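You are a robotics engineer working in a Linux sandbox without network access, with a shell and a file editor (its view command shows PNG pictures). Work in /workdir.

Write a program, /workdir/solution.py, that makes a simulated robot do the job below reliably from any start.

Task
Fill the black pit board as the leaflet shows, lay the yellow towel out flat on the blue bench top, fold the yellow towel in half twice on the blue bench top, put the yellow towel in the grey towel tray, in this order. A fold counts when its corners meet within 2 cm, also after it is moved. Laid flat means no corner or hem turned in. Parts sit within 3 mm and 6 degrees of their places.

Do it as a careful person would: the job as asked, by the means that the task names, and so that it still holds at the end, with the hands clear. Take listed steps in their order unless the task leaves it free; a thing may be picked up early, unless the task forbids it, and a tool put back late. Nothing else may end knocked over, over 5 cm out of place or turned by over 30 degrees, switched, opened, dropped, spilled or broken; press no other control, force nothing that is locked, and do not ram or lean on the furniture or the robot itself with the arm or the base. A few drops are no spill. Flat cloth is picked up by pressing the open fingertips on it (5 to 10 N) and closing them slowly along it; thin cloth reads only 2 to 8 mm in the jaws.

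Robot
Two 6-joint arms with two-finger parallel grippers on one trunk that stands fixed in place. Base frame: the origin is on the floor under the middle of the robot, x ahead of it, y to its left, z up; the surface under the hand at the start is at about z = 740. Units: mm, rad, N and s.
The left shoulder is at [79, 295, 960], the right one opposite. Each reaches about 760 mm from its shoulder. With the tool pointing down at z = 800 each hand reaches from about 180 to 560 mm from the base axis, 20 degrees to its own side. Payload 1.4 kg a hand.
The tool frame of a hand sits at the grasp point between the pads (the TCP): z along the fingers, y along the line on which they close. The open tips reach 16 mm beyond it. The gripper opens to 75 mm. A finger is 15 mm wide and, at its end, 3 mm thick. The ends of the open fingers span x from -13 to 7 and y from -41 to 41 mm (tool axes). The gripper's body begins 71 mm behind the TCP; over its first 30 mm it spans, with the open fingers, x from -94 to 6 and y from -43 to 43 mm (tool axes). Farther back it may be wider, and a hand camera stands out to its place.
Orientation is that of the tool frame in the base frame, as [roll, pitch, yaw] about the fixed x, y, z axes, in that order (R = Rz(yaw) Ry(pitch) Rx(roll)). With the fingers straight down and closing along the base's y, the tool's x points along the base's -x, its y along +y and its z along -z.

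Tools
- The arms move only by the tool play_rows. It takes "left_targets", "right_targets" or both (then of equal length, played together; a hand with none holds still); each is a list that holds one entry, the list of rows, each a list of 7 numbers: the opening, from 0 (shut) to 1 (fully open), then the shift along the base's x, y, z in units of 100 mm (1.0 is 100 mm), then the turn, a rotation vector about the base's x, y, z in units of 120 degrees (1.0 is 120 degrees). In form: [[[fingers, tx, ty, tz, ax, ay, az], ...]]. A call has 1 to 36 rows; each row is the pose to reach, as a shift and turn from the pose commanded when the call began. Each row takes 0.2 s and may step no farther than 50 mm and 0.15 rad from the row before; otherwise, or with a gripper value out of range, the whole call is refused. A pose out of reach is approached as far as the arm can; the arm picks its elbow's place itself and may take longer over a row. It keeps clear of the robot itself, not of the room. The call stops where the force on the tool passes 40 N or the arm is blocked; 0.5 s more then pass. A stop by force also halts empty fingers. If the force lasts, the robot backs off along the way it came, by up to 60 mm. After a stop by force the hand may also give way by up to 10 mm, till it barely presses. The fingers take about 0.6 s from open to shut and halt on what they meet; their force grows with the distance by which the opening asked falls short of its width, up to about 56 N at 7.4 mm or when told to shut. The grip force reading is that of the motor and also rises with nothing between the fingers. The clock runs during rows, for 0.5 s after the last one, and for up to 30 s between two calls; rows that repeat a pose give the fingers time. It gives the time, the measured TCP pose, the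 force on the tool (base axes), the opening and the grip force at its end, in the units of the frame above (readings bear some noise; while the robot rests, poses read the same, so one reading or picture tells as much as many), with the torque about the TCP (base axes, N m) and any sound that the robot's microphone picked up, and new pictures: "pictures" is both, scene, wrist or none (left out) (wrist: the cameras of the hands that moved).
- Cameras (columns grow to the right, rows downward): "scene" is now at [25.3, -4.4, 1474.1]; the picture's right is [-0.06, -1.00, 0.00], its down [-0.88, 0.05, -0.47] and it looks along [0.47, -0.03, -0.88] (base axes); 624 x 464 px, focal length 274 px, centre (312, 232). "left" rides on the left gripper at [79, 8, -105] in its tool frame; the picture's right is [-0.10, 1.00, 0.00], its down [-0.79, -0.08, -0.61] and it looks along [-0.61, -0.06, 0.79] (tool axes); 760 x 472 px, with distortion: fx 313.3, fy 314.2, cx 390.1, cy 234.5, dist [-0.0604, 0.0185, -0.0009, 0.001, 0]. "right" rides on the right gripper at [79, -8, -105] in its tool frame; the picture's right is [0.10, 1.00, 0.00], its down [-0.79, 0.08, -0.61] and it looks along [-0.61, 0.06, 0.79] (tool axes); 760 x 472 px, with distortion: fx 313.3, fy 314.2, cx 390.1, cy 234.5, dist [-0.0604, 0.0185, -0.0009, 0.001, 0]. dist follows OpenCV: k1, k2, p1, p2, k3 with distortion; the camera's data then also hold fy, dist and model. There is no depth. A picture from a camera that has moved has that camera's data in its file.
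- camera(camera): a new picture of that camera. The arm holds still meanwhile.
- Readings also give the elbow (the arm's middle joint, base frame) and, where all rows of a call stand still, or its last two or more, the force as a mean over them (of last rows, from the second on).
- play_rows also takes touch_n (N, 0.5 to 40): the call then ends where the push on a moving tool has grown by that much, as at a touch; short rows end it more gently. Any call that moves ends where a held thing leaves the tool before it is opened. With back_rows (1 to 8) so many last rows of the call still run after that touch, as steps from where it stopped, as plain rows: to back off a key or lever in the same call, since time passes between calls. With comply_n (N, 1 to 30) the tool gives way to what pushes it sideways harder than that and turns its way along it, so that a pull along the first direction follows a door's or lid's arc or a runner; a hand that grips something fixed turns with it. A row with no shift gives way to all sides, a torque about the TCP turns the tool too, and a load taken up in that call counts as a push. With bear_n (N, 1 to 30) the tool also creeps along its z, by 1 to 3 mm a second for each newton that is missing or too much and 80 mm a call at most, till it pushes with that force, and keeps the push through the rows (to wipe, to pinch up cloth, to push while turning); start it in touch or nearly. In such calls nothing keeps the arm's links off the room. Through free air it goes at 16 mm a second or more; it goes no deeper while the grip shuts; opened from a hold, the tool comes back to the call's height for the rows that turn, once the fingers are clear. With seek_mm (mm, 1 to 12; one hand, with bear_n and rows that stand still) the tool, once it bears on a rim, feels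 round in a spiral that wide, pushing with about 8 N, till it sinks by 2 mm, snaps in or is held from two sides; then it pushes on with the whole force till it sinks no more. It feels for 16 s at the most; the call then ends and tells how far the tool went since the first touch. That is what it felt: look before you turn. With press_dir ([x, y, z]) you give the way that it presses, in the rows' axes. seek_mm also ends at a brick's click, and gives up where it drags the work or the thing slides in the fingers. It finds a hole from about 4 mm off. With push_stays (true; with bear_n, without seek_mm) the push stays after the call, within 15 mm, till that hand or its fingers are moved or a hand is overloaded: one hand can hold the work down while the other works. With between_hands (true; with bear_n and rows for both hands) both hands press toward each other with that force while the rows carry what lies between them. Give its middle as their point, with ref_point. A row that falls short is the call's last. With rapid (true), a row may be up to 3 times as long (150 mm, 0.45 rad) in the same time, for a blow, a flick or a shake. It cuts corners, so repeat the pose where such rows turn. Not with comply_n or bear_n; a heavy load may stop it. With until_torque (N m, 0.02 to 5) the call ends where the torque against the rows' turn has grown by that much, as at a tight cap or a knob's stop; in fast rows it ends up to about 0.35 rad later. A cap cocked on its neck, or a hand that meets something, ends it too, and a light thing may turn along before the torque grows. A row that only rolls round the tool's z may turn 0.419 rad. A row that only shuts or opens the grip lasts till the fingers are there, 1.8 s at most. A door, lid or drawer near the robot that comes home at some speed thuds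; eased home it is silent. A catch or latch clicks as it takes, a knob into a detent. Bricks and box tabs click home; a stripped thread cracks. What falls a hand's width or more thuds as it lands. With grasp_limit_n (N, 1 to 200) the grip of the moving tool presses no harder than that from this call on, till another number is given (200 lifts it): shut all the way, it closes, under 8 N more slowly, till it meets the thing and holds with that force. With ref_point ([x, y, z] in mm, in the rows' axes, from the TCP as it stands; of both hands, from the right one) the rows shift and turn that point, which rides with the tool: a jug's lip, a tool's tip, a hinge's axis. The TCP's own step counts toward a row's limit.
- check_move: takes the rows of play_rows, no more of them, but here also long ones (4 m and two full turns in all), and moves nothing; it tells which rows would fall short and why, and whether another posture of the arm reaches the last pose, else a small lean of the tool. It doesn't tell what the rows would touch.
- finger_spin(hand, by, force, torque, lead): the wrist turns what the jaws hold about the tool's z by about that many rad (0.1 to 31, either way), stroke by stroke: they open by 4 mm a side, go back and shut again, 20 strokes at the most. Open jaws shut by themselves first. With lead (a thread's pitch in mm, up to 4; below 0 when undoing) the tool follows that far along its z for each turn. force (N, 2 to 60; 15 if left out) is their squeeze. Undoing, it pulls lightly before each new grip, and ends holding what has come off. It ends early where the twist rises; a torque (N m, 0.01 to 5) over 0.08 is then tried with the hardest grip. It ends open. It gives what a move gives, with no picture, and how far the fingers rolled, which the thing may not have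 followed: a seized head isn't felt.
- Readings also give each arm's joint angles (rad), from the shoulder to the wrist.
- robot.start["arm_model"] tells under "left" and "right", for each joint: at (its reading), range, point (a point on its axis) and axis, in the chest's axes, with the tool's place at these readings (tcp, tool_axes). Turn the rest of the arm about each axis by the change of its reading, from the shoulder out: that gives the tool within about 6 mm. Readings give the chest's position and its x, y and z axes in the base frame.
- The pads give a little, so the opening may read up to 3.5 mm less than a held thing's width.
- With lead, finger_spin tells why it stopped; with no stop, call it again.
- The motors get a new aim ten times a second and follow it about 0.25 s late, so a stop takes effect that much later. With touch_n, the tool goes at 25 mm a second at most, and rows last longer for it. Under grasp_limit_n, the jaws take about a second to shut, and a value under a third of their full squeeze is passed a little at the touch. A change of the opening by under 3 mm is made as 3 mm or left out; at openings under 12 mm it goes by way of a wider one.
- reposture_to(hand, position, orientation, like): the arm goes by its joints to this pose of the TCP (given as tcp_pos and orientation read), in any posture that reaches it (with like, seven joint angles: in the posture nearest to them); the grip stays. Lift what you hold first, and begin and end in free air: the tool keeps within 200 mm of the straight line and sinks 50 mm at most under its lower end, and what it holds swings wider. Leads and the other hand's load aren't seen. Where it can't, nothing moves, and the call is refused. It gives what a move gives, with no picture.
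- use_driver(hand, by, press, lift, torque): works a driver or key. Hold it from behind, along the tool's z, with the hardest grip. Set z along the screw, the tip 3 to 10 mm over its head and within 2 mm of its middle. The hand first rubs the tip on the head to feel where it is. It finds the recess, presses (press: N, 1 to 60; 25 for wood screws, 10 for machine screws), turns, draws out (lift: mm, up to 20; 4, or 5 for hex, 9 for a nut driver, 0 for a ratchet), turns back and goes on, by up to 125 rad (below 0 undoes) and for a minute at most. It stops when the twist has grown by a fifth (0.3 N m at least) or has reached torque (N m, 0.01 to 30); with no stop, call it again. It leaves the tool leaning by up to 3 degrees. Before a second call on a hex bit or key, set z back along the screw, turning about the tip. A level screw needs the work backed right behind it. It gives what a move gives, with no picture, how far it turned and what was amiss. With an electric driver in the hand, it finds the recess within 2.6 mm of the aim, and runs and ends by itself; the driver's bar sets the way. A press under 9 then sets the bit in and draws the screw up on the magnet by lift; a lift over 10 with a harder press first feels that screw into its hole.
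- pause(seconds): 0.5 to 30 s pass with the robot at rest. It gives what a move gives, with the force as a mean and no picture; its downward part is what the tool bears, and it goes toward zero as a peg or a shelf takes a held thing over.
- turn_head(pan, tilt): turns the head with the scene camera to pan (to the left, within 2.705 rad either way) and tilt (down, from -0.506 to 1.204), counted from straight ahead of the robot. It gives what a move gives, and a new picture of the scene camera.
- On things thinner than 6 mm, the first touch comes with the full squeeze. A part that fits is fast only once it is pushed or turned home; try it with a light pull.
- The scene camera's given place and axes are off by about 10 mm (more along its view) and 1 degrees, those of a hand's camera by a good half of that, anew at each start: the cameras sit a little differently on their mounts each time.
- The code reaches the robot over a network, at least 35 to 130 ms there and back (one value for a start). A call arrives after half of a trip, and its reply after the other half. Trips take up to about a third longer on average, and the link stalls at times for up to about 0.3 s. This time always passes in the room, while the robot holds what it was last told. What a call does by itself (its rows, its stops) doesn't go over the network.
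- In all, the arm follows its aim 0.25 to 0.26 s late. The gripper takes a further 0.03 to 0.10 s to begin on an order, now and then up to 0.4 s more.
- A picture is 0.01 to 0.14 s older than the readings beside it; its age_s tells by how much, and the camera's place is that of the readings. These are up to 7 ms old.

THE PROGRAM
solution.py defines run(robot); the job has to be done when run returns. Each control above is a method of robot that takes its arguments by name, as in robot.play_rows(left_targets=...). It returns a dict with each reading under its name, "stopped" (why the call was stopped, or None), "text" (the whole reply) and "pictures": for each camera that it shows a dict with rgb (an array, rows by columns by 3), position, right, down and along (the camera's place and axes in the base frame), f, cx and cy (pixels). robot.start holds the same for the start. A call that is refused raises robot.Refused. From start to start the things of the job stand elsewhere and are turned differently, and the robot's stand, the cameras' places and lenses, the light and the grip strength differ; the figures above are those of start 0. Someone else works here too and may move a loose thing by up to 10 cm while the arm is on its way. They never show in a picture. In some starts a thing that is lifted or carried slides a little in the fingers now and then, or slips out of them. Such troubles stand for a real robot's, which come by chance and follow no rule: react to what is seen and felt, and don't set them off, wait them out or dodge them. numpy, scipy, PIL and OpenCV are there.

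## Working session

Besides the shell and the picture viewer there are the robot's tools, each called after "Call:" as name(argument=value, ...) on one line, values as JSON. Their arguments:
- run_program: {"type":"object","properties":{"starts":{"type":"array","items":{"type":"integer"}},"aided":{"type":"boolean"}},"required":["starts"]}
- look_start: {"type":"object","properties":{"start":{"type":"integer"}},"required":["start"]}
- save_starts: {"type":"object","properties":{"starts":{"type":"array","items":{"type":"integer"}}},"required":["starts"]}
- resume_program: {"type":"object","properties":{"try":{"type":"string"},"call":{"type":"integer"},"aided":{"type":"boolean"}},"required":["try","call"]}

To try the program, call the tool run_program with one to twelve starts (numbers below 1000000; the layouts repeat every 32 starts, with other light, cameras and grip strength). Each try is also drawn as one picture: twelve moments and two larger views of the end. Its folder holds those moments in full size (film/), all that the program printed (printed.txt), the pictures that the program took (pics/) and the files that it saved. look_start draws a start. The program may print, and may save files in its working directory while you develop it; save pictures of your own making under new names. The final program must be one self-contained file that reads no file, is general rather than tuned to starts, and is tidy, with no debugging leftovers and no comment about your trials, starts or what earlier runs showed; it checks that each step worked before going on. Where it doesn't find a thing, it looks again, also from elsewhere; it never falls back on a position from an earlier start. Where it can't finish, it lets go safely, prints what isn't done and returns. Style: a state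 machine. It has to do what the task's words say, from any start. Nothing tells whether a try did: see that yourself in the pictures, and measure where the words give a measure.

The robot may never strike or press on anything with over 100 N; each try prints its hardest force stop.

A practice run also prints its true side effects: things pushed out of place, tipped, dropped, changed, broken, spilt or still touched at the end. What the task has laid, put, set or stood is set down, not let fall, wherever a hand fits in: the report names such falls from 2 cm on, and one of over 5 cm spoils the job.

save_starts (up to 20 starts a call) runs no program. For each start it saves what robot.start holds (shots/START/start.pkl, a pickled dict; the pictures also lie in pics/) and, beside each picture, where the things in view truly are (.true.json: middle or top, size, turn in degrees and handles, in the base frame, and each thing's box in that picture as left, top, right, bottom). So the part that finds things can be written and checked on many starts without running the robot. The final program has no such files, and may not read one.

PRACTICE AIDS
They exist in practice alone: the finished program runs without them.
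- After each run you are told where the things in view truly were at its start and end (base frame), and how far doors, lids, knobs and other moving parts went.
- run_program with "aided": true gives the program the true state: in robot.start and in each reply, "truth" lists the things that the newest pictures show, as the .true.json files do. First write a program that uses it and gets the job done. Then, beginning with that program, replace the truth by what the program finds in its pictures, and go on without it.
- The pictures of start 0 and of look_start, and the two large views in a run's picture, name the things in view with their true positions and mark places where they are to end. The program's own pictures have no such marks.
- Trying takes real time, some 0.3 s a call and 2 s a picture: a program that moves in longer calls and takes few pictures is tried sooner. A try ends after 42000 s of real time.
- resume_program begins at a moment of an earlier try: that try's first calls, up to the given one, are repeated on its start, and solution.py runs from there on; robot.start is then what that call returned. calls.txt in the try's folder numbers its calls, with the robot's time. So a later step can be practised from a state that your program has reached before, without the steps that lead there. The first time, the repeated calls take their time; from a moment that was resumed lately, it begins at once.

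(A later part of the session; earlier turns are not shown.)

```bash
cd /workdir; cat src/70_parts.py
```

```text
# ---------------------------------------------------------------- handling the parts

PAD = np.array([-1.5, 0.0, 9.5])
PLAY = 12.0
SQUEEZE = 45
LEANS = range(-20, 41, 10)


Style = collections.namedtuple("Style", "lean skew roll grip", defaults=(0, 0, 0))
Style.__doc__ = "How to take a part: the hand's lean, turn off the part's axis and roll about it; which grip of a pen."


def holding(point, heading, lean, floor=-math.inf, roll=0.0, width=0.0):
    """The tool pose with the pads at a point, or as near over it as the fingertips stay above a floor."""
    T = pose(point, rz(heading) @ rx(roll) @ ry(math.pi - lean)) @ pose(-PAD)
    lowest = apply(T, [[x, y * width / 2, 16.2] for x in (-5.5, 6.5) for y in (-1, 1)])[:, 2].min()
    return shifted(T, UP * max(0.0, floor - lowest))


def grasps(part, T, style):
    """Tool poses for taking a part that rests at T. A ring that has fallen over is taken by its flange."""
    turn, lean = part.spot(T)[1] + rad(style.skew), rad(style.lean)
    if isinstance(part, Pen):
        point = apply(T, [0, 0, part.grips[style.grip]])
        return [holding(point, turn, lean, point[2] - part.width / 2 + 1.5, rad(style.roll), part.width)]
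    headings = turn + np.radians(np.arange(90, 450, 60 if part.period < rad(90) else 20))
    if part.rest(T) is part.rests[0]:
        return [holding(T[:3, 3], heading, lean, max(T[2, 3], BENCH - 1) + part.flange + 2) for heading in headings]
    on_side, point = part.rest(T) is part.rests[2], apply(T, [0, 0, part.flange / 2])
    return [holding(point, heading, lean) for heading in ([turn, turn + math.pi] if on_side else headings)]


def makeshift_styles(part):
    """All ways to take a part just to move it, and what each costs."""
    if isinstance(part, Pen):
        styles = itertools.product((-15, 0, 15, 30), (0, 180), (0, -12, 12, -22, 22, -32, 32), (0, 1))
    else:
        styles = itertools.product(range(-45, 46, 5), (0,) if part.has_fallen() else (0, -15, 15, 30))
    styles = [Style(*style) for style in styles]
    return {s: abs(s.lean - 15) / 30 + abs(wrap(s.skew, 180)) / 15 + abs(s.roll) / 10 for s in styles}


def resting_holds(part, style):
    """A part's poses in a hand that has taken it off the bench."""
    T = part.at([0, 0], 0)
    return [inv(grasp) @ T for grasp in grasps(part, T, style)]


def upright_holds(part, lean):
    """A part's poses in a hand that can seat it. A pen is gripped across its clip's direction."""
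    if isinstance(part, Pen):
        return [inv(holding([0, 0, part.grips[1]], rad(heading), rad(lean))) for heading in (90, -90)]
    return resting_holds(part, Style(lean))


def hands_apart(part, giving, taking):
    """The gap between two hands that hold one part so."""
    return gap_between(*(placed(inv(hold), hand_balls(part.width + 2 * PLAY)) for hold in (giving, taking)))


def fitting_styles(part, leans):
    """The ways to take a part after which it can be seated with one of these leans, and what each costs."""
    if isinstance(part, Ring):
        return {Style(lean): cost for lean, cost in leans.items()}
    styles = {}
    for style in [Style(lean, skew) for lean in LEANS for skew in (0, 180)]:
        gaps = {lean: hands_apart(part, resting_holds(part, style)[0], upright_holds(part, lean)[0]) for lean in leans}
        styles[style] = abs(style.lean - 15) / 20 + min(leans[lean] + crowding(gaps[lean]) for lean in leans)
    return styles


class Handler:
    """Takes the parts off the bench and seats them on the board."""

    def __init__(self, mover):
        self.mover, self.rig, self.scene, self.arms = mover, mover.rig, mover.scene, mover.arms

    def handiest(self, arm, choices, clearance, width, rise):
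        """The best of some (cost, tool pose, ...) choices that the arm can come down to from `rise` above."""

        def tightness(choice):
            return crowding(min(clearance(shifted(choice[1], UP * z), width, True, False) for z in (0, rise / 2, rise)))

        def effort(T):
            return max(strain(arm, T), strain(arm, shifted(T, UP * rise))) + self.mover.whim(T)

        return least_costly([(cost + effort(T), T, *more) for cost, T, *more in choices], tightness)

    def seating(self, arm, part, hold):
        """The best (cost, tool pose, the part's pose on the board) for a part that is held so, or None."""
        board, choices = self.scene.board, []
        taken = [other.seat[:3, 3] for other in self.scene.seated()]
        for seat, turn in itertools.product(part.seats, range(0, 360, 15)):
            if all(norm(seat - other) > 10 for other in taken):
                place = pose(seat, rz(rad(turn)))
                unlike = isinstance(part, Ring) and abs(wrap(rad(turn), part.period)) > 0.01
                far_first = 8 - norm(apply(board.T, seat) - shoulder(arm.hand)) / 100
                choices.append((0.8 * unlike + far_first, board.T @ place @ inv(hold), place))
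        return self.handiest(arm, choices, self.mover.room(arm, part, other=False), part.width + 9, part.depth + 22)

    def seating_leans(self, part):
        """The arm that is to seat a part, and what each lean of its hand costs there."""
        for arm in self.by_nearness(self.scene.board.middle()):
            seatings = {lean: self.seating(arm, part, upright_holds(part, lean)[0]) for lean in LEANS}
            costs = {lean: best[0] + abs(lean - 15) / 20 for lean, best in seatings.items() if best}
            if costs:
                return arm, costs
        raise Trouble(f"the place of the {part.name} is out of reach")

    def by_nearness(self, point):
        return sorted(self.arms.values(), key=lambda arm: norm(point - shoulder(arm.hand)))

    def best_grasp(self, arm, part, styles, T=None, but=()):
        """The best (cost, tool pose, style) for taking a part, given what each style costs later, or None."""
        T, choices = part.T if T is None else T, []
        for style, cost in styles.items():
            for G in grasps(part, T, style):
                askance = 0 if part.rest(T) is part.rests[0] else 5 * (1 - G[:3, 2] @ T[:3, 2])
                choices.append((cost + askance + arm.distance(G) / 6, G, style))
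        return self.handiest(arm, choices, self.mover.room(arm, part, *but, other=False), part.girth(T) + PLAY, 40)

    def is_covered(self, part):
        """Whether the towel lies on a part, or so near it that the fingers would catch the cloth."""

        def can_take(*but):
            return any(self.best_grasp(arm, part, makeshift_styles(part), but=but) for arm in self.arms.values())

        return self.scene.covers(part) or not can_take() and can_take(self.scene.heap)

    def recognise(self, view, part, close=False):
        """Update a resting part's pose from a hand's picture; tells whether it was seen."""
        fit = resting_fit(view.among(self.scene.things(part)), part, part.T)
        if not close and (fit.share < 0.75 or fit.count < 30):
            other = self.scene.find(view, part, part.spot()[0], least=0.45)
            fit = other if other and other.share > fit.share else fit
        if fit.share < 0.4 or fit.count < 25:
            return False
        part.T = fit.T
        return True

    def confirm(self, part, first):
        """Get a close look at a resting part, with a certain arm if that can; tells whether it is there."""
        for arm, distances in ((first, (230, 280, 340)), (first, (400, 330, 460)), (self.mover.other(first), (300, 400))):
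            view = self.mover.look_at(arm, part.middle(), distances)
            if view and self.recognise(view, part):
                return True
        part.T = None
        return False

    def locate(self, part, first):
        """Tells whether a part rests where it was seen or, failing that, anywhere else on the bench."""
        if part.T is not None and self.confirm(part, first):
            return True
        middle = self.scene.bench.T[1, 3]
        spots = [np.array([x, middle + y, BENCH]) for x in (200, 520) for y in (420, 140, -140, -420)]
        for spot in sorted(spots, key=lambda spot: abs(spot[1] - first.T[1, 3]) + spot[0]):
            view = self.mover.look_at(self.by_nearness(spot)[0], spot, (380, 320, 460))
            fit = view and self.scene.find(view, part, least=0.45)
            if fit:
                part.T = fit.T
                if self.confirm(part, first):
                    return True
        return False

    def inspect(self, part, first):
        if not self.locate(part, first):
            raise Trouble(f"the {part.name} is nowhere to be seen")

    def picker(self, part):
        """The arm that is to take a part off the bench; a pen changes hands before it is seated."""
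        seater = self.seating_leans(part)[0]
        return self.mover.other(seater) if isinstance(part, Pen) else seater

    def fetch(self, part):
        """Get a part that has been located into the hand that is to seat it; gives that arm."""
        (seater, leans), picker = self.seating_leans(part), self.picker(part)
        styles = fitting_styles(part, leans)
        if not self.best_grasp(picker, part, styles):
            self.bring_nearer(part, picker, styles)
        self.pick(picker, part, styles)
        if picker.width > part.width + 1.5:
            raise Trouble(f"the {part.name} does not sit square in the jaws")
        if picker is not seater:
            self.hand_over(picker, seater, leans)
        return seater

    def set_upright(self, part):
        """Turn a ring that has fallen over, by passing it from hand to hand."""
        styles = makeshift_styles(part)
        for giver in self.by_nearness(part.middle()):
            if self.best_grasp(giver, part, styles):
                taker = self.mover.other(giver)
                self.pick(giver, part, styles)
                self.hand_over(giver, taker, {lean: abs(lean - 20) / 20 for lean in LEANS})
                return self.put_aside(taker)
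        raise Trouble(f"the {part.name} cannot be taken where it has fallen")

    def bring_nearer(self, part, picker, styles):
        """Move a part to where it can be taken in one of the styles."""
        anyhow = makeshift_styles(part)
        for arm in self.by_nearness(part.middle()):
            if self.best_grasp(arm, part, anyhow):
                self.pick(arm, part, anyhow)
                self.put_aside(arm, lambda T: self.best_grasp(picker, part, styles, T))
                return self.inspect(part, picker)
        raise Trouble(f"the {part.name} cannot be taken where it lies")

    def hover(self, arm, part, styles):
        """Get over a resting part and see that it is still there; gives the pose for taking it."""
        rest = part.rest(part.T)
        for _ in range(4):
            best = self.best_grasp(arm, part, styles)
            if not best:
                raise Trouble(f"the {part.name} cannot be taken where it lies")
            self.mover.travel(arm, shifted(best[1], UP * 40), margin=20)
            seen = self.recognise(self.rig.hand_view(arm), part, close=True)
            if not seen:
                self.inspect(part, arm)
            if part.rest(part.T) is not rest:
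                raise Trouble(f"the {part.name} does not lie as it seemed to")
            grasp = min(grasps(part, part.T, best[2]), key=lambda G: strides(G, best[1]))
            if seen and norm(grasp[:3, 3] - best[1][:3, 3]) < 16 and strides(grasp, best[1]) < 4.5:
                return grasp
        raise Trouble(f"the {part.name} does not keep still")

    def pick(self, arm, part, styles):
        """Take a part off the bench in one of the styles; higher up where the jaws meet its flange."""
        width = part.girth(part.T)
        arm.opening = width + PLAY + 8
        grasp = self.hover(arm, part, styles)
        arm.opening = width + PLAY
        self.rig.settle({arm: shifted(grasp, UP * 22)}, tries=1)
        self.rig.settle({arm: shifted(grasp, UP * 6)}, tries=1, speed=0.3)
        for rise in (0, 4, 8):
            self.rig.settle({arm: shifted(grasp, UP * rise)}, within=1.5, tries=2, speed=0.2)
            self.rig.grip({arm: 0}, grasp_limit_n=SQUEEZE)
            if arm.width < width + 6.5:
                break
            self.rig.grip({arm: width + PLAY + 4}, grasp_limit_n=200)
        self.note_hold(arm, part)
        self.rig.lift([arm], 25)
        self.check_hold(arm)

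    def note_hold(self, arm, part):
        """Reckon with a part in the jaws, which have set it square between them."""
        hold = inv(arm.T) @ part.T
        axis = hold[:3, 2]
        hold = pose(hold[:3, 3], rotm(np.cross(axis, unit(axis * [1, 0, 1]))) @ hold[:3, :3])
        gripped = apply(hold, [0, 0, (PAD - hold[:3, 3]) @ hold[:3, 2]])
        arm.held, arm.hold = part, shifted(hold, [0, -gripped[1], 0])
        self.check_hold(arm)

    def check_hold(self, arm):
        part = arm.held
        part.T = arm.T @ arm.hold
        if not part.width - 5 < arm.width < part.widest + 3:
            arm.held, part.T = None, part.at(*part.spot())
            raise Trouble(f"the {part.name} is not in the jaws")

    def refit_hold(self, arm, view):
        """Measure how the part sits in the jaws."""
        part, fits = arm.held, []
        view, pad = view.among(self.scene.things(part)), arm.T @ pose(PAD)
        solids = [moved(solid, pose(-PAD) @ arm.hold) for solid in part.solids]
        for shift, tip in ((0, 0), (5, 0), (0, 8), (0, -8)):
            T = pad @ pose([0, 0, shift], ry(rad(tip)))
            fits.append(Fit([view], solids, T, [3, 0.5, 3, 1, 5, 1], pad, (14, 8, 5, 3, 2), BENCH_BLUE))
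            if fits[-1].share > 0.8:
                break
        best = max(fits, key=lambda fit: fit.count)
        if best.share > 0.5 and best.count > 25:
            arm.hold = inv(arm.T) @ best.T @ pose(-PAD) @ arm.hold
        self.check_hold(arm)

    def meeting(self, giver, taker, leans):
        """The best (cost, giver's pose, taker's pose, taker's hold) for passing a part on, low over the bench."""
        part, choices = giver.held, []
        backs = {giver: pose([0, 0, -50]), taker: pose([0, 0, -part.clear - 12])}
        holds = [(cost, hold) for lean, cost in leans.items() for hold in upright_holds(part, lean)]
        holds = [(cost + crowding(hands_apart(part, giver.hold, hold), 1.0), hold) for cost, hold in holds]
        holds = sorted(holds, key=lambda entry: entry[0])[: 4 if isinstance(part, Pen) else 24]
        turns = Rotation.random(1500, random_state=0).as_matrix()
        turns = turns[turns[:, 2, 2] < 0.2]
        places = itertools.cycle(itertools.product((300, 370), (-120, -40, 40), (830, 870, 930, 1000)))
        for R, place in zip(turns, places):
            G = pose(place, R)
            own = strain(giver, G) + (place[2] - 830) / 60 + giver.distance(G) / 8 + self.mover.whim(G)
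            for cost, hold in holds if own < 10 else ():
                T = G @ giver.hold @ inv(hold)
                apart = strain(taker, T @ backs[taker]) + strain(giver, G @ backs[giver])
                choices.append((own + cost + max(strain(taker, T), apart), G, T, hold))
        rooms = {arm: self.mover.room(arm, other=False) for arm in (giver, taker)}

        def tightness(choice):
            G, T, wide = choice[1], choice[2], max(giver.width, part.width) + 2 * PLAY
            around = [rooms[a](P @ back, wide) for a, P in ((giver, G), (taker, T)) for back in (pose(), backs[a])]
            arms = gap_between(giver.balls(G, wide, False), taker.balls(T, wide))
            return crowding(min(around) - 12) + crowding(arms, 1.0)

        return least_costly(choices, tightness)

    def hand_over(self, giver, taker, leans):
        """Pass a part to the other hand, which takes it from its upper end."""
        part = giver.held
        self.refit_hold(giver, self.rig.hand_view(giver))
        best = self.meeting(giver, taker, leans)
        if not best:
            raise Trouble(f"the hands cannot meet to pass the {part.name}")
        hold, taker.opening = best[3], part.width + 2 * PLAY
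        self.mover.travel(giver, best[1], margin=20)
        self.refit_hold(giver, self.rig.hand_view(giver))
        self.mover.travel(taker, part.T @ inv(hold) @ pose([0, 0, -part.clear - 12]), margin=20)
        for back in (part.clear - 25, 20, 0):
            self.check_hold(giver)
            view = self.rig.hand_view(taker).among(self.scene.things(part) + gripper(giver.T, giver.width))
            guess = slide(view, part.solids, [part.T], 30, BENCH_BLUE)[:1] or [(0, part.T)]
            fit = Fit([view], part.solids, guess[0][1], [4, 4, 4, 1.5, 1.5, 1.5], part.T, behind=BENCH_BLUE)
            part.T = fit.T if fit.share > 0.5 and fit.count > 25 else part.T
            self.rig.settle({taker: part.T @ inv(hold) @ pose([0, 0, -back])}, 1.5, 1 if back else 2, 0.3)
        self.rig.grip({taker: 0}, grasp_limit_n=SQUEEZE)
        self.note_hold(taker, part)
        self.rig.grip({giver: giver.width + 2 * PLAY}, grasp_limit_n=200)
        giver.held = None
        self.rig.straight({giver: giver.T @ pose([0, 0, -50])}, 0.5)
        self.check_hold(taker)
        self.mover.step_aside(giver)

    def lower(self, arm, goal):
        """Let the held part down in steps till it stalls, as the soft joints lag; gives how far it is from the goal."""
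        owed = 0.0
        for _ in range(8):
            height = arm.T[2, 3] - goal[2, 3]
            if height < 1.5 or arm.force[2] > 5 or owed > 18:
                break
            aim = max(height - 14, -1.5)
            self.rig.settle({arm: shifted(goal, UP * aim)}, tries=1, speed=0.2)
            owed += arm.T[2, 3] - goal[2, 3] - aim
        return arm.T[2, 3] - goal[2, 3]

    def let_go(self, arm, rise):
        part, arm.held = arm.held, None
        self.rig.grip({arm: max(arm.width, part.width) + 9}, grasp_limit_n=200)
        self.rig.settle({arm: shifted(arm.T, UP * rise)}, within=10, tries=2)

    def put_aside(self, arm, suits=lambda T: True):
        """Set the part in the jaws down on a free spot of the bench, as near to its usual rest as the hand allows."""
        part, choices = arm.held, []
        low, high = self.scene.bounds()
        ways = [(4 * k, rest) for k, rest in enumerate(part.rests)]
        if isinstance(part, Pen):
            ways = [(slant / 2, part.rests[0] @ pose(R=ry(rad(-slant)))) for slant in (0, 20, 40, 60)]
        for x, y, turn in itertools.product(range(250, 480, 45), range(-280, 281, 70), range(0, 360, 30)):
            if x > low[0] + part.radius + 15 and low[1] + 100 < y < high[1] - 100:
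                for cost, rest in ways:
                    T = part.at([x, y], rad(turn), rest) @ pose(R=rz(-bearing(arm.hold[2, :2])))
                    choices.append((abs(x - 340) / 100 + abs(y) / 150 + cost, T @ inv(arm.hold), T))
        clearance, things = self.mover.room(arm, other=False), self.scene.obstacles(part)

        def tightness(choice):
            room = min(clearance(choice[1], arm.width + 10, True, False), gap(placed(choice[2], part.balls), things) - 25)
            return crowding(room) if room < 3 or suits(choice[2]) else math.inf

        choices = [(c + max(strain(arm, G), strain(arm, shifted(G, UP * 40))), G, T) for c, G, T in choices]
        best = least_costly(choices, tightness)
        if not best:
            raise Trouble(f"there is no free spot for the {part.name}")
        self.mover.travel(arm, shifted(best[1], UP * 25), margin=20)
        self.lower(arm, best[1])
        part.T = part.at(*part.spot(best[2]), part.rest(best[2]))
        self.let_go(arm, 50)

    def sight_seat(self, arm):
        """Look at the board and at the part in the jaws, in one picture; tells whether the board was seen."""
        view, board = self.rig.hand_view(arm), self.scene.board
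        self.check_hold(arm)
        fit = self.mover.refit(view, board, reach=0) or self.mover.refit(view, board, reach=50)
        if fit:
            board.T = fit.T
        if isinstance(arm.held, Ring):
            self.refit_hold(arm, view)
        return fit is not None

    def over_seat(self, arm, place, height):
        return self.scene.board.T @ shifted(place, UP * height) @ inv(arm.hold)

    def approach_seat(self, arm):
        """Carry the part in the jaws to above its place, wherever the board is by then; gives that place."""
        part, board = arm.held, self.scene.board
        for _ in range(4):
            best = self.seating(arm, part, arm.hold)
            if not best:
                raise Trouble(f"the {part.name} cannot be seated as it is held")
            self.mover.travel(arm, self.over_seat(arm, best[2], part.depth + 40), margin=20)
            if not self.sight_seat(arm):
                self.mover.find_board(arm)
            elif norm(part.T[:2, 3] - (board.T @ best[2])[:2, 3]) < 20:
                return best[2]
        raise Trouble("the board does not keep still")

    def insert(self, arm, place, feel):
        """Line the part up over its place and let it down, feeling round if need be; tells whether it went home."""
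        part = arm.held
        for height in (14, 9, 7, 7, 7):
            self.rig.settle({arm: self.over_seat(arm, place, part.depth + height)}, tries=1, speed=0.35)
            if not self.sight_seat(arm):
                return False
            miss = (inv(self.scene.board.T @ place) @ part.T)[:3, 3] - UP * part.depth
            if norm(miss[:2]) < 1.0 and miss[2] < 13:
                break
        home = self.over_seat(arm, place, 0)
        if self.lower(arm, home) > part.leeway and feel:
            self.rig.press([arm], 6, 2, seek_mm=5)
            self.rig.ease_off(arm)
            self.lower(arm, home)
        self.check_hold(arm)
        miss = (inv(self.scene.board.T @ place) @ part.T)[:3, 3]
        return miss[2] < part.leeway and norm(miss[:2]) < 12

    def seat(self, arm):
        """Set the part in the jaws on its peg or into its tube, and let go.

        A pen is seen end on, so its slant in the jaws is unsure: each attempt allows for another.
        """
        part, hold = arm.held, arm.hold
        for attempt, slant in enumerate((0, -2.3, 2.3, -4.6, 4.6)):
            if isinstance(part, Pen):
                arm.hold = pose(PAD, ry(rad(slant))) @ pose(-PAD) @ hold
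            place = self.approach_seat(arm)
            if self.insert(arm, place, attempt > 0 and isinstance(part, Ring)):
                part.seat = place
                return self.let_go(arm, part.clear)
            self.rig.lift([arm], part.depth + 20)
        raise Trouble(f"the {part.name} did not go home")

    def at_home(self, view, part):
        """How much of a seated part's outline shows where it should; None if too little of it is in sight."""
        view = view.among(self.scene.things(part))
        crisp = [solid for solid in part.solids if not solid.shiny]
        fit = Fit([view], crisp, part.T, [1, 1, 1, 2, 2, 20], reaches=(4, 3, 2), behind=BENCH_BLUE)
        return fit.share if len(fit.edges[0][3]) > 14 else None

    def astray(self, parts):
        """Those of the parts, thought seated, that no view of the board shows in their places."""
        board, doubts = self.scene.board, {part: [] for part in parts}
        arm = self.by_nearness(board.middle())[0]
        self.mover.find_board(arm)
        seen_from = []
        for T in self.mover.viewpoints(arm, board.middle(), (260, 320, 380), margin=50):
            if doubts and len(seen_from) < 4 and all(strides(T, other) > 4 for other in seen_from):
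                seen_from.append(T)
                self.mover.travel(arm, T)
                view = self.rig.hand_view(arm)
                fit = self.mover.refit(view, board)
                if fit:
                    board.T = fit.T
                    shares = {part: self.at_home(view, part) for part in doubts}
                    doubts = {part: doubts[part] + [s] * (s is not None) for part, s in shares.items() if (s or 0) < 0.4}
        return [part for part, shares in doubts.items() if len(shares) > 1]
```

```bash
cd /workdir; cat src/40_models.py; cat src/45_finding.py
```

```text
# ---------------------------------------------------------------- the things and their shapes

BENCH_BLUE, BLACK, IVORY = (100, 120, 146), (42, 42, 42), (195, 190, 178)
RED, BLUE, BRASS = (160, 35, 32), (38, 68, 135), (150, 120, 50)
ORANGE, GREEN, GREY, YELLOW = (200, 90, 20), (35, 105, 45), (165, 165, 165), (190, 155, 45)
STEEL, WHITE, PAPER, TRAY_GREY = (160, 155, 150), (225, 218, 210), (180, 176, 170), (118, 116, 112)
MIRRORED, CHROME, ANY_BACKDROP = (85, 95, 110), (132, 122, 112), (130, 130, 140)

CAMERA_MOUNT = {
    "left": pose([79.2, 7.7, -104.3], rotm([-0.4964, -0.5474, 1.6017])),
    "right": pose([79.2, -7.7, -103.8], rotm([-0.5335, -0.4838, 1.4152])),
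}


def finger_pieces(colour):
    knee = [[7.3, 6.7, -12.2], [7.3, 1.0, -12.2], [-21.0, 0.2, -2.4], [-17.0, 4.2, -2.4]]
    tip = [[6.5, 2.5, 15.8], [5.4, 0.1, 16.4], [-5.2, 0.0, 15.8], [-5.2, 1.5, 15.8]]
    root = [[8.3, 20.6, -48.0], [-43.0, 1.8, -27.2], [8.3, 22, -55], [8.3, 2, -55], [-56, 3, -55], [-56, 20, -55]]
    return {s: [Solid(np.array(knee + end) * [1, s, 1], colour) for end in (tip, root)] for s in (1, -1)}


FINGER_MASKS = finger_pieces(None)
FINGERS = finger_pieces(BLACK)
PALM = [block((-94, 10), (-75, 75), (-90, -46))]


def gripper(T, width, fingers=FINGER_MASKS):
    """The gripper at tool pose T as (solids, pose) pairs."""
    return [(PALM, T)] + [(fingers[s], T @ pose([0, s * width / 2, 0])) for s in (1, -1)]


PLATE, PEG_TOP, WIDE_PEG_TOP, TUBE_TOP = 14.0, 38.5, 30.5, 46.0


def board_solids():
    rims = ((0.75, 2), (0, 4), (0, 12), (1.5, PLATE))
    plate = [[i * (118 - b), j * (74 - b), z] for b, z in rims for i in (-1, 1) for j in (-1, 1)]
    solids = [Solid(plate, BLACK), turned([(17.8, PLATE), (17.8, 28), (15.3, WIDE_PEG_TOP)], IVORY, (0, -38))]
    for x, colour in ((-84, RED), (84, BLUE)):
        for y in (-40, 40):
            solids.append(turned([(27, PLATE), (27, PLATE + 0.2)], colour, (x, y)))
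            solids.append(turned([(12, PLATE), (12, 36), (9.5, PEG_TOP)], IVORY, (x, y)))
    tubes = ((-38, ORANGE), (0, GREEN), (38, GREY))
    return solids + [turned([(12, PLATE), (12, TUBE_TOP)], colour, (x, 42)) for x, colour in tubes]


def nut_solids(colour):
    """A flange and a hexagon whose flats face the nut's x."""
    corners = rings([(20.9, 5), (20.9, 17.3)], 6, turn=rad(30))
    return [turned([(23, 0), (23, 5)], colour), Solid(np.vstack([corners, rings([(17.5, 20)], 36)]), colour)]


def socket_solids():
    return [
        turned([(25, 0), (25, 27)], MIRRORED, traced=False),
        turned([(24.9, 27), (24.9, 27.3)], STEEL),
        turned([(16, 27.3), (16, 42)], STEEL),
        block((-6.3, 6.3), (-6.3, 6.3), (42, 42.2), (20, 20, 20)),
    ]


def marker_solids():
    barrel = turned([(6.4, 0), (7.4, 1.5), (7.4, 88.3)], ORANGE, sides=24)
    return [barrel, turned([(7.9, 88.3), (7.9, 124), (6.4, 126)], WHITE, sides=24)]


def valve_tool_solids():
    handle = turned([(5.2, 0), (6.7, 2), (6.7, 59), (4.7, 62)], GREEN, sides=24)
    return [handle, turned([(1.8, 62), (1.8, 90)], STEEL, sides=12)]


def tester_solids():
    head = turned([(6.5, 107.7), (8.6, 114), (8.6, 121), (5, 126.5), (2, 128)], BLACK, sides=24)
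    barrel = Solid(rings([(4.9, 0.5), (4.9, 107.7)], 24), CHROME, shiny=True)
    clip = Solid(block((-2, 2), (4, 8.5), (63, 101)).points, CHROME, shiny=True)
    nipple = moved(turned([(4, 7), (4, 15)], BRASS, sides=12), pose([0, 0, 117], rx(rad(90))))
    return [barrel, clip, nipple, head]


def tray_solids():
    def slab(bottom, top):
        return np.vstack([rings([(9, bottom), (9, top)], 16, (i * 104, j * 99)) for i in (-1, 1) for j in (-1, 1)])

    return [Solid(slab(0, 24.5), MIRRORED, traced=False), Solid(slab(24.5, 25), TRAY_GREY)]


def tray_walls():
    along_y = [block((side * 109, side * 113), (-108, 108), (0, 25)) for side in (1, -1)]
    return along_y + [block((-113, 113), (side * 104, side * 108), (0, 25)) for side in (1, -1)]


def leaflet_solids():
    """A sheet that leans back over its foot; its x points away from the reader."""
    sheet = [[x + d, y, z] for x, z in ((-96.5, 0), (43.5, 265)) for y in (-210, 210) for d in (0, 3)]
    return [Solid(sheet, PAPER), block((-93, 96.5), (-210, 210), (0, 2), PAPER)]


BENCH_TOP = [block((-350, 350), (-650, 650), (-0.5, 0), BENCH_BLUE)]
WALLS = [block((350, 450), (-2000, 2000), (-700, 1500)), block((-1500, 450), (650, 750), (-700, 1500))]
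TRAY_WALLS = tray_walls()
DECK = [block((-78, 161), (-426, 426), (867, 868), BLACK)]
SHOULDERS = [block((-200, 95), (side * 230, side * 520), (869, 960)) for side in (1, -1)]
PLATFORM = [block((-300, 172), (-440, 440), (798, 870)), block((-300, 120), (-200, 200), (0, 798))]
HEAD_POLE = [block((-90, 60), (-60, 60), (860, 1520))]


class Thing:
    """A rigid thing, and its pose once it has been seen.

    On the bench it has one of the poses `rests`, turned any way. In the first of them, which is the usual one, it
    looks the same after a turn by `period`.
    """

    def __init__(self, name, solids, period=360, rests=(pose(),)):
        self.name, self.solids, self.period, self.rests = name, solids, rad(period), rests
        self.T = None
        points = apply(rests[0], np.vstack([solid.points for solid in solids]))
        self.radius, self.height = norm(points[:, :2], axis=1).max(), points[:, 2].max()

    def rest(self, T):
        """The resting pose that is most like T."""
        return min(self.rests, key=lambda rest: abs(rest[2, 2] - T[2, 2]))

    def has_fallen(self):
        return self.rest(self.T) is not self.rests[0]

    def at(self, p, turn, rest=None):
        return pose(at_height(p, BENCH), rz(turn)) @ (self.rests[0] if rest is None else rest)

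    def spot(self, T=None):
        """Where it rests and how it is turned."""
        T = self.T if T is None else T
        foot = T @ inv(self.rest(T))
        return at_height(foot[:3, 3], BENCH), bearing(foot[:3, 0])

    def middle(self, T=None):
        return apply((self.T if T is None else T) @ inv(self.rests[0]), [0, 0, self.height / 2])


def tipped(solids, tilt):
    """The pose of a thing that has tipped over by so many degrees."""
    points, turn = np.vstack([solid.points for solid in solids]), ry(rad(tilt))
    return pose([-turn[0, 2] * points[:, 2].max() / 2, 0, -(points @ turn[2]).min()], turn)


class Ring(Thing):
    """A nut or the socket: it goes over a peg and is held from above, clear of its flange."""

    leeway = 6  # how far above its seat it may be let go

    def __init__(self, name, solids, period, width, flange, side_tilt, pegs, peg_top):
        super().__init__(name, solids, period, (pose(), tipped(solids, 180), tipped(solids, side_tilt)))
        self.width, self.widest, self.flange = width, 2 * self.radius, flange
        self.depth, self.clear = peg_top - PLATE, 50
        self.seats, self.seat = [np.array([x, y, PLATE]) for x, y in pegs], None
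        centres = rings([(self.radius - 10, 10), (width / 2 - 8, self.height - 10)], 8)
        self.balls = np.c_[centres, np.full(16, 10)]

    def girth(self, T):
        """Its width in jaws that take it where it rests at T."""
        return self.width if self.rest(T) is self.rests[0] else self.widest


class Pen(Thing):
    """A tool that stands in a tube; its z runs from its lower to its upper end, past two places to hold it."""

    leeway = 14

    def __init__(self, name, solids, width, grips, tube):
        self.length = max(solid.high[2] for solid in solids)
        super().__init__(name, solids, 360, (pose([-self.length / 2, 0, width / 2], ry(rad(90))),))
        self.width, self.widest, self.grips = width, width + 3, grips
        self.depth, self.clear = TUBE_TOP - PLATE, self.length - grips[1] + 22
        self.seats, self.seat = [np.array([tube, 42, PLATE])], None
        self.balls = np.array([[0, 0, z, width / 2] for z in np.linspace(width / 2, self.length - 6, 12)])

    def girth(self, _):
        return self.width


def kit():
    """The loose parts in the order of the leaflet."""
    nuts = [
        Ring(f"{name} wheel nut", nut_solids(colour), 60, 36, 5, 112, [(x, -40), (x, 40)], PEG_TOP)
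        for name, colour, x in (("red", RED, -84), ("blue", BLUE, 84))
        for _ in range(2)
    ]
    return nuts + [
        Ring("socket", socket_solids(), 90, 32, 27.3, 90, [(0, -38)], WIDE_PEG_TOP),
        Pen("valve tool", valve_tool_solids(), 13, (14, 51), 0),
        Pen("paint marker", marker_solids(), 15, (28, 72), -38),
        Pen("pressure tester", tester_solids(), 12, (28, 68), 38),
    ]
# ---------------------------------------------------------------- finding things on the bench

TONE_WEIGHTS = np.array([0.7, 1.0, 1.0], np.float32)


def unhidden(view, things):
    """The mask of the pixels in which none of the things stands before the bench."""
    v, u = np.mgrid[1 : view.size[1] : 3, 1 : view.size[0] : 3]
    rays = view.rays(np.dstack([u, v])).reshape(-1, 3)
    free = (np.isinf(first_hit(things, view.eye, rays)[0]) & (rays[:, 2] < -0.2)).reshape(u.shape)
    free = cv2.erode(free.astype(np.float32), np.ones((3, 3)))
    return cv2.resize(free, tuple(view.size), interpolation=cv2.INTER_LINEAR)


def bench_tone(view, free):
    """The tone of the bench top in this picture."""
    grid = np.mgrid[300:820:8, -460:420:8, 0:1].reshape(3, -1).T + [0, 0, BENCH]
    uv = view.project(grid)
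    uv = uv[view.shows(uv) & ((grid - view.eye) @ view.T[:3, 2] > 30)].round().astype(int)
    tones = view.tones[uv[:, 1], uv[:, 0]][free[uv[:, 1], uv[:, 0]] > 0.5]
    blueness = tones[:, 2] - tones[:, 1]
    if len(tones) < 50:
        return tone(BENCH_BLUE)
    return np.median(tones[abs(blueness - np.percentile(blueness, 85)) < 0.06], axis=0)


class Plan:
    """What a picture shows of a level rectangle, seen from straight above: x runs down the rows, y along them."""

    def __init__(self, view, low, high, z, cell):
        self.low, self.z, self.cell = np.array(low[:2], float), z, cell
        x, y = np.mgrid[low[0] : high[0] : cell, low[1] : high[1] : cell]
        self.points = np.dstack([x, y, np.full(x.shape, z)])
        self.uv = view.project(self.points)
        self.seen = view.shows(self.uv, 1) & ((self.points - view.eye) @ view.T[:3, 2] > 30)
        self.view = view

    def of(self, image):
        return self.view.sample(image, self.uv)

    def point(self, row, column):
        return np.r_[self.low + self.cell * np.array([row, column]), self.z]


def stencil(thing, turn, cell):
    """How a thing differs from the bench when seen from above, and the cells that count."""
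    n = int(thing.radius / cell) + 4
    x, y = np.mgrid[-n : n + 1, -n : n + 1] * cell
    eye = np.array([0, 0, BENCH + 5000])
    rays = unit(np.dstack([x, y, np.full(x.shape, BENCH)]).reshape(-1, 3) - eye)
    tones = first_hit([(thing.solids, thing.at([0, 0], turn))], eye, rays)[2].reshape(x.shape + (3,))
    window = cv2.dilate((~np.isnan(tones[..., 0])).astype(np.float32), np.ones((5, 5)))
    difference = np.nan_to_num(tones - tone(BENCH_BLUE)).astype(np.float32) * TONE_WEIGHTS
    return cv2.GaussianBlur(difference, (0, 0), 0.8), window


def likely_spots(view, thing, free, low, high, count=4):
    """Resting poses at which the colours match a thing's; (score, pose) pairs, the best first."""
    cell = 6.0 if thing.radius > 100 else 3.0
    rim = thing.radius + 5 * cell
    plan = Plan(view, np.array(low[:2]) - rim, np.array(high[:2]) + rim, BENCH + thing.height / 2, cell)
    towel = cv2.dilate(cv2.erode(yellow(view).astype(np.float32), np.ones((5, 5))), np.ones((11, 11)))
    valid = (plan.of(free * (towel < 0.5)) > 0.5) * plan.seen.astype(np.float32)
    found = (plan.of(view.tones) - bench_tone(view, free)).astype(np.float32) * TONE_WEIGHTS * valid[..., None]
    power = (found**2).sum(2)
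    turns = [0.0] if thing.radius < 30 else np.arange(0, thing.period - 0.01, rad(10))
    scores = []
    for turn in turns:
        wanted, window = stencil(thing, turn, cell)
        own = (wanted**2).sum(2)
        common = cv2.matchTemplate(found, wanted, cv2.TM_CCORR)
        total = cv2.matchTemplate(np.dstack([power, valid]), np.dstack([window, own]), cv2.TM_CCORR)
        scores.append(2 * common / (total + 0.3 * own.sum()))
    best, which = np.max(scores, axis=0), np.argmax(scores, axis=0)
    half, spots = len(window) // 2, []
    for _ in range(count):
        row, column = np.unravel_index(best.argmax(), best.shape)
        if best[row, column] > 0.25:
            spots.append((best[row, column], thing.at(plan.point(row + half, column + half), turns[which[row, column]])))
        cv2.circle(best, (int(column), int(row)), int(min(thing.radius * 1.5, 50) / cell), 0, -1)
    return spots


def merit(fit):
    return fit.share * math.sqrt(fit.count)


def fit_at_rest(view, thing, rest, place, turns, count):
    """Fit a thing in one of its resting poses near a place, starting from the best `count` of some turns."""
    solids, centre, fits = [moved(solid, rest) for solid in thing.solids], thing.middle(rest), []
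    reach = min(60, (32 if isinstance(thing, Pen) else 14) * view.focal[0] / norm(place - view.eye))
    feet = [pose(place, rz(turn)) for turn in turns]
    for _, foot in slide(view, solids, feet, reach, BENCH_BLUE)[:count] or [(0, feet[0])]:
        middle = view.on_plane(view.project(apply(foot, centre)), BENCH + centre[2])
        start = pose(at_height(middle, BENCH), rz(bearing(foot[:3, 0])))
        spread = [15, 15, 1 if isinstance(thing, Pen) else 2, 0.7, 0.7, 15]
        fits.append(Fit([view], solids, start, spread, reaches=(6, 4, 3, 2), behind=BENCH_BLUE))
        fits[-1].T = fits[-1].T @ rest
    return max(fits, key=merit)


def resting_fit(view, thing, T):
    """Fit a thing that rests on the bench near T; a pen may lie the other way round, a ring may have fallen over."""
    (place, turn), usual, near = thing.spot(T), thing.rests[0], np.radians([0, -4, 4])
    if isinstance(thing, Pen):
        ways = [(place, turn)] + [(place - shift * level(turn), turn + math.pi) for shift in (0, 28)]
        return max((fit_at_rest(view, thing, usual, p, t + near, 2) for p, t in ways), key=merit)
    if not isinstance(thing, Ring):
        return fit_at_rest(view, thing, usual, place, turn + near, 3)
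    turns = turn + np.arange(0, thing.period - 0.01, rad(15))
    upright = fit_at_rest(view, thing, usual, place, turns, 3)
    if upright.share > 0.85 and thing.rest(T) is usual:
        return upright
    ways = zip(thing.rests[1:], (turns, turn + np.radians(range(0, 360, 20))))
    fallen = max((fit_at_rest(view, thing, rest, place, turns, 3) for rest, turns in ways), key=merit)
    return fallen if fallen.share > 0.65 and merit(fallen) > 1.1 * merit(upright) else upright


def deck_offset(view):
    """How far from its place the robot's deck shows. The bench's edge can pass for its rim, but lies farther out."""
    spread, reaches = [15, 12, 0.1, 0.03, 0.03, 0.03], (10, 8, 5, 3, 2)
    guesses = itertools.product((0, -25, 25), ((110, 110, 110), (40, 25, 20)))
    fits = [Fit([view], DECK, pose([x, 0, 0]), spread, pose(), reaches, floor) for x, floor in guesses]
    fits = [fit for fit in fits if fit.count > 35]
    if not fits:
        return np.zeros(3)
    nearest, clearest = min(fits, key=lambda fit: fit.T[0, 3] - fit.count / 30), max(fits, key=lambda fit: fit.count)
    return np.array([nearest.T[0, 3], clearest.T[1, 3], 0])


class Scene:
    """What is known of the bench and the things on it."""

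    def __init__(self):
        self.bench, self.leaflet = Thing("bench", BENCH_TOP), Thing("leaflet", leaflet_solids())
        self.board, self.tray = Thing("pit board", board_solids()), Thing("tray", tray_solids(), 180)
        self.towel, self.heap, self.parts = None, None, kit()

    def seated(self):
        return [part for part in self.parts if part.seat is not None]

    def things(self, *but):
        """All that has been seen, as (solids, pose) pairs."""
        for part in self.seated():
            part.T = self.board.T @ part.seat
        known = [self.board, self.tray, self.leaflet, self.heap, *self.parts]
        return [(DECK, pose())] + [(t.solids, t.T) for t in known if t and t.T is not None and t not in but]

    def obstacles(self, *but):
        walls = [] if self.bench.T is None else [(WALLS, self.bench.T)]
        things = [(TRAY_WALLS if solids is self.tray.solids else solids, T) for solids, T in self.things(*but)]
        return things + [(PLATFORM + HEAD_POLE, pose())] + walls

    def covers(self, part):
        """Whether the towel lies on a part or against it."""
        return self.towel and any(self.towel.depth(ball) > -ball[3] - 6 for ball in placed(part.T, part.balls))

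    def bounds(self):
        return self.bench.T[:2, 3] - BENCH_HALF, self.bench.T[:2, 3] + BENCH_HALF

    def open_bench(self, view, *but):
        """The mask of the pixels that should show bare bench."""
        free = unhidden(view, view.things + self.things(*but))
        v, u = np.mgrid[1 : view.size[1] : 3, 1 : view.size[0] : 3]
        on_top = (abs(view.on_plane(np.dstack([u, v]), BENCH) - self.bench.T[:3, 3])[..., :2] < BENCH_HALF).all(2)
        return free * cv2.resize(cv2.erode(on_top.astype(np.float32), np.ones((3, 3))), tuple(view.size))

    def find_bench(self, view):
        """Find the bench top; gives the view's pose, set right by that level rectangle and the robot's deck."""
        bare, view = view.among([(SHOULDERS, pose())]), view.among(self.things() + [(PLATFORM, pose())])
        free = unhidden(view, view.things)
        blue = norm((view.tones - bench_tone(view, free))[..., 1:], axis=2) < 0.13
        mask = cv2.morphologyEx((blue & (free > 0.5)).astype(np.uint8), cv2.MORPH_OPEN, np.ones((5, 5)))
        rim = max(cv2.findContours(mask, cv2.RETR_EXTERNAL, cv2.CHAIN_APPROX_NONE)[0], key=len, default=[])
        if len(rim) < 400:
            raise Trouble("the bench top is not to be seen")
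        hull, cut = cv2.convexHull(rim), cv2.erode(free, np.ones((21, 21)), borderValue=0) < 0.5
        outer = [p for p in rim[:, 0].tolist() if cv2.pointPolygonTest(hull, p, True) < 1.5 and not cut[p[1], p[0]]]
        rays, seen = view.rays(outer), view.on_plane(rim[:, 0], BENCH)
        guess = pose([seen[:, 0].max() - BENCH_HALF[0], (seen[:, 1].max() + seen[:, 1].min()) / 2, BENCH])

        def misses(d):
            T = nudged(guess, d)
            eye, along = apply(inv(T), view.eye), rays @ T[:3, :3]
            outside = (abs(eye - along * eye[2] / along[:, 2:])[:, :2] - BENCH_HALF).max(1)
            return np.r_[outside / 3, d[2] / 10, d[3:] / rad(0.5)]

        rough = nudged(guess, least_squares(misses, np.zeros(6), loss="soft_l1", x_scale="jac").x)
        fit = Fit([view], BENCH_TOP, rough, [5, 5, 5, 0.3, 0.3, 0.3], reaches=(3, 2), behind=(120, 120, 120))
        levelled = pose(UP * BENCH) @ inv(fit.T) @ view.T
        if fit.share < 0.4 or abs(levelled[2, 3] - view.eye[2]) > 55:
            raise Trouble("the bench's edges are unclear")
        bare.T = pose(at_height(view.eye, levelled[2, 3]), levelled[:3, :3])
        T = shifted(bare.T, -deck_offset(bare))
        self.bench.T = pose(at_height(T[:3, 3] - levelled[:3, 3], BENCH))
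        return T

    def find(self, view, thing, near=None, within=130, least=0.6):
        """Look for a resting thing in a view, all over the bench or near a point; gives its outline's fit."""
        but = [thing, *self.seated()] if thing is self.board else [thing]
        low, high = self.bounds() if near is None else (near[:2] - within, near[:2] + within)
        spots = likely_spots(view, thing, self.open_bench(view, *but), low, high, 6 if thing is self.tray else 3)
        if near is not None:
            spots.sort(key=lambda spot: norm(thing.spot(spot[1])[0] - near) / 400 - spot[0])
        turns = (0, math.pi / 2) if thing is self.tray else (0,)
        for _, T in spots:
            fits = [resting_fit(view.among(self.things(*but)), thing, T @ pose(R=rz(turn))) for turn in turns]
            fit = max(fits, key=lambda fit: fit.share)
            if fit.share > least and fit.count > 20:
                return fit
        return None

    def find_leaflet(self, view):
        view, solids = view.among(self.things(self.leaflet)), self.leaflet.solids
        behind = self.board.spot()[0] + [250, 0, 0]
        guesses = [pose(behind + [0, y, 0], rz(rad(turn))) for y in (-160, 0, 160) for turn in (-8, 0, 8)]
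        fit = resting_fit(view, self.leaflet, slide(view, solids, guesses, 50, BENCH_BLUE)[0][1])
        if fit.share < 0.4:
            raise Trouble("the leaflet is not to be seen")
        self.leaflet.T = fit.T

    def find_towel(self, view):
        """Note the towel's rim, and where it is in the way as a heap."""
        self.towel, self.heap = Patch.seen(view, *self.bounds()), None
        if self.towel:
            feet, top = np.array_split(self.towel.rim - self.towel.middle, 24), UP * 65
            sectors = [np.vstack([foot, foot + UP * 6, 0.55 * foot + top, 0 * top, top]) for foot in feet]
            self.heap = Thing("towel", [Solid(sector) for sector in sectors])
            self.heap.T = pose(self.towel.middle)

    def glimpse(self, view, parts):
        """Note the likeliest place of each part; a closer look has to confirm it."""
        for part in parts:
            part.T = None
        free, taken = self.open_bench(view), []
        spots = [(*spot, part) for part in parts for spot in likely_spots(view, part, free, *self.bounds())]
        for score, T, part in sorted(spots, key=lambda spot: -spot[0]):
            balls = placed(T, part.balls)
            if score > 0.35 and part.T is None and all(gap_between(balls, other) > -8 for other in taken):
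                part.T = T
                taken.append(balls)
```

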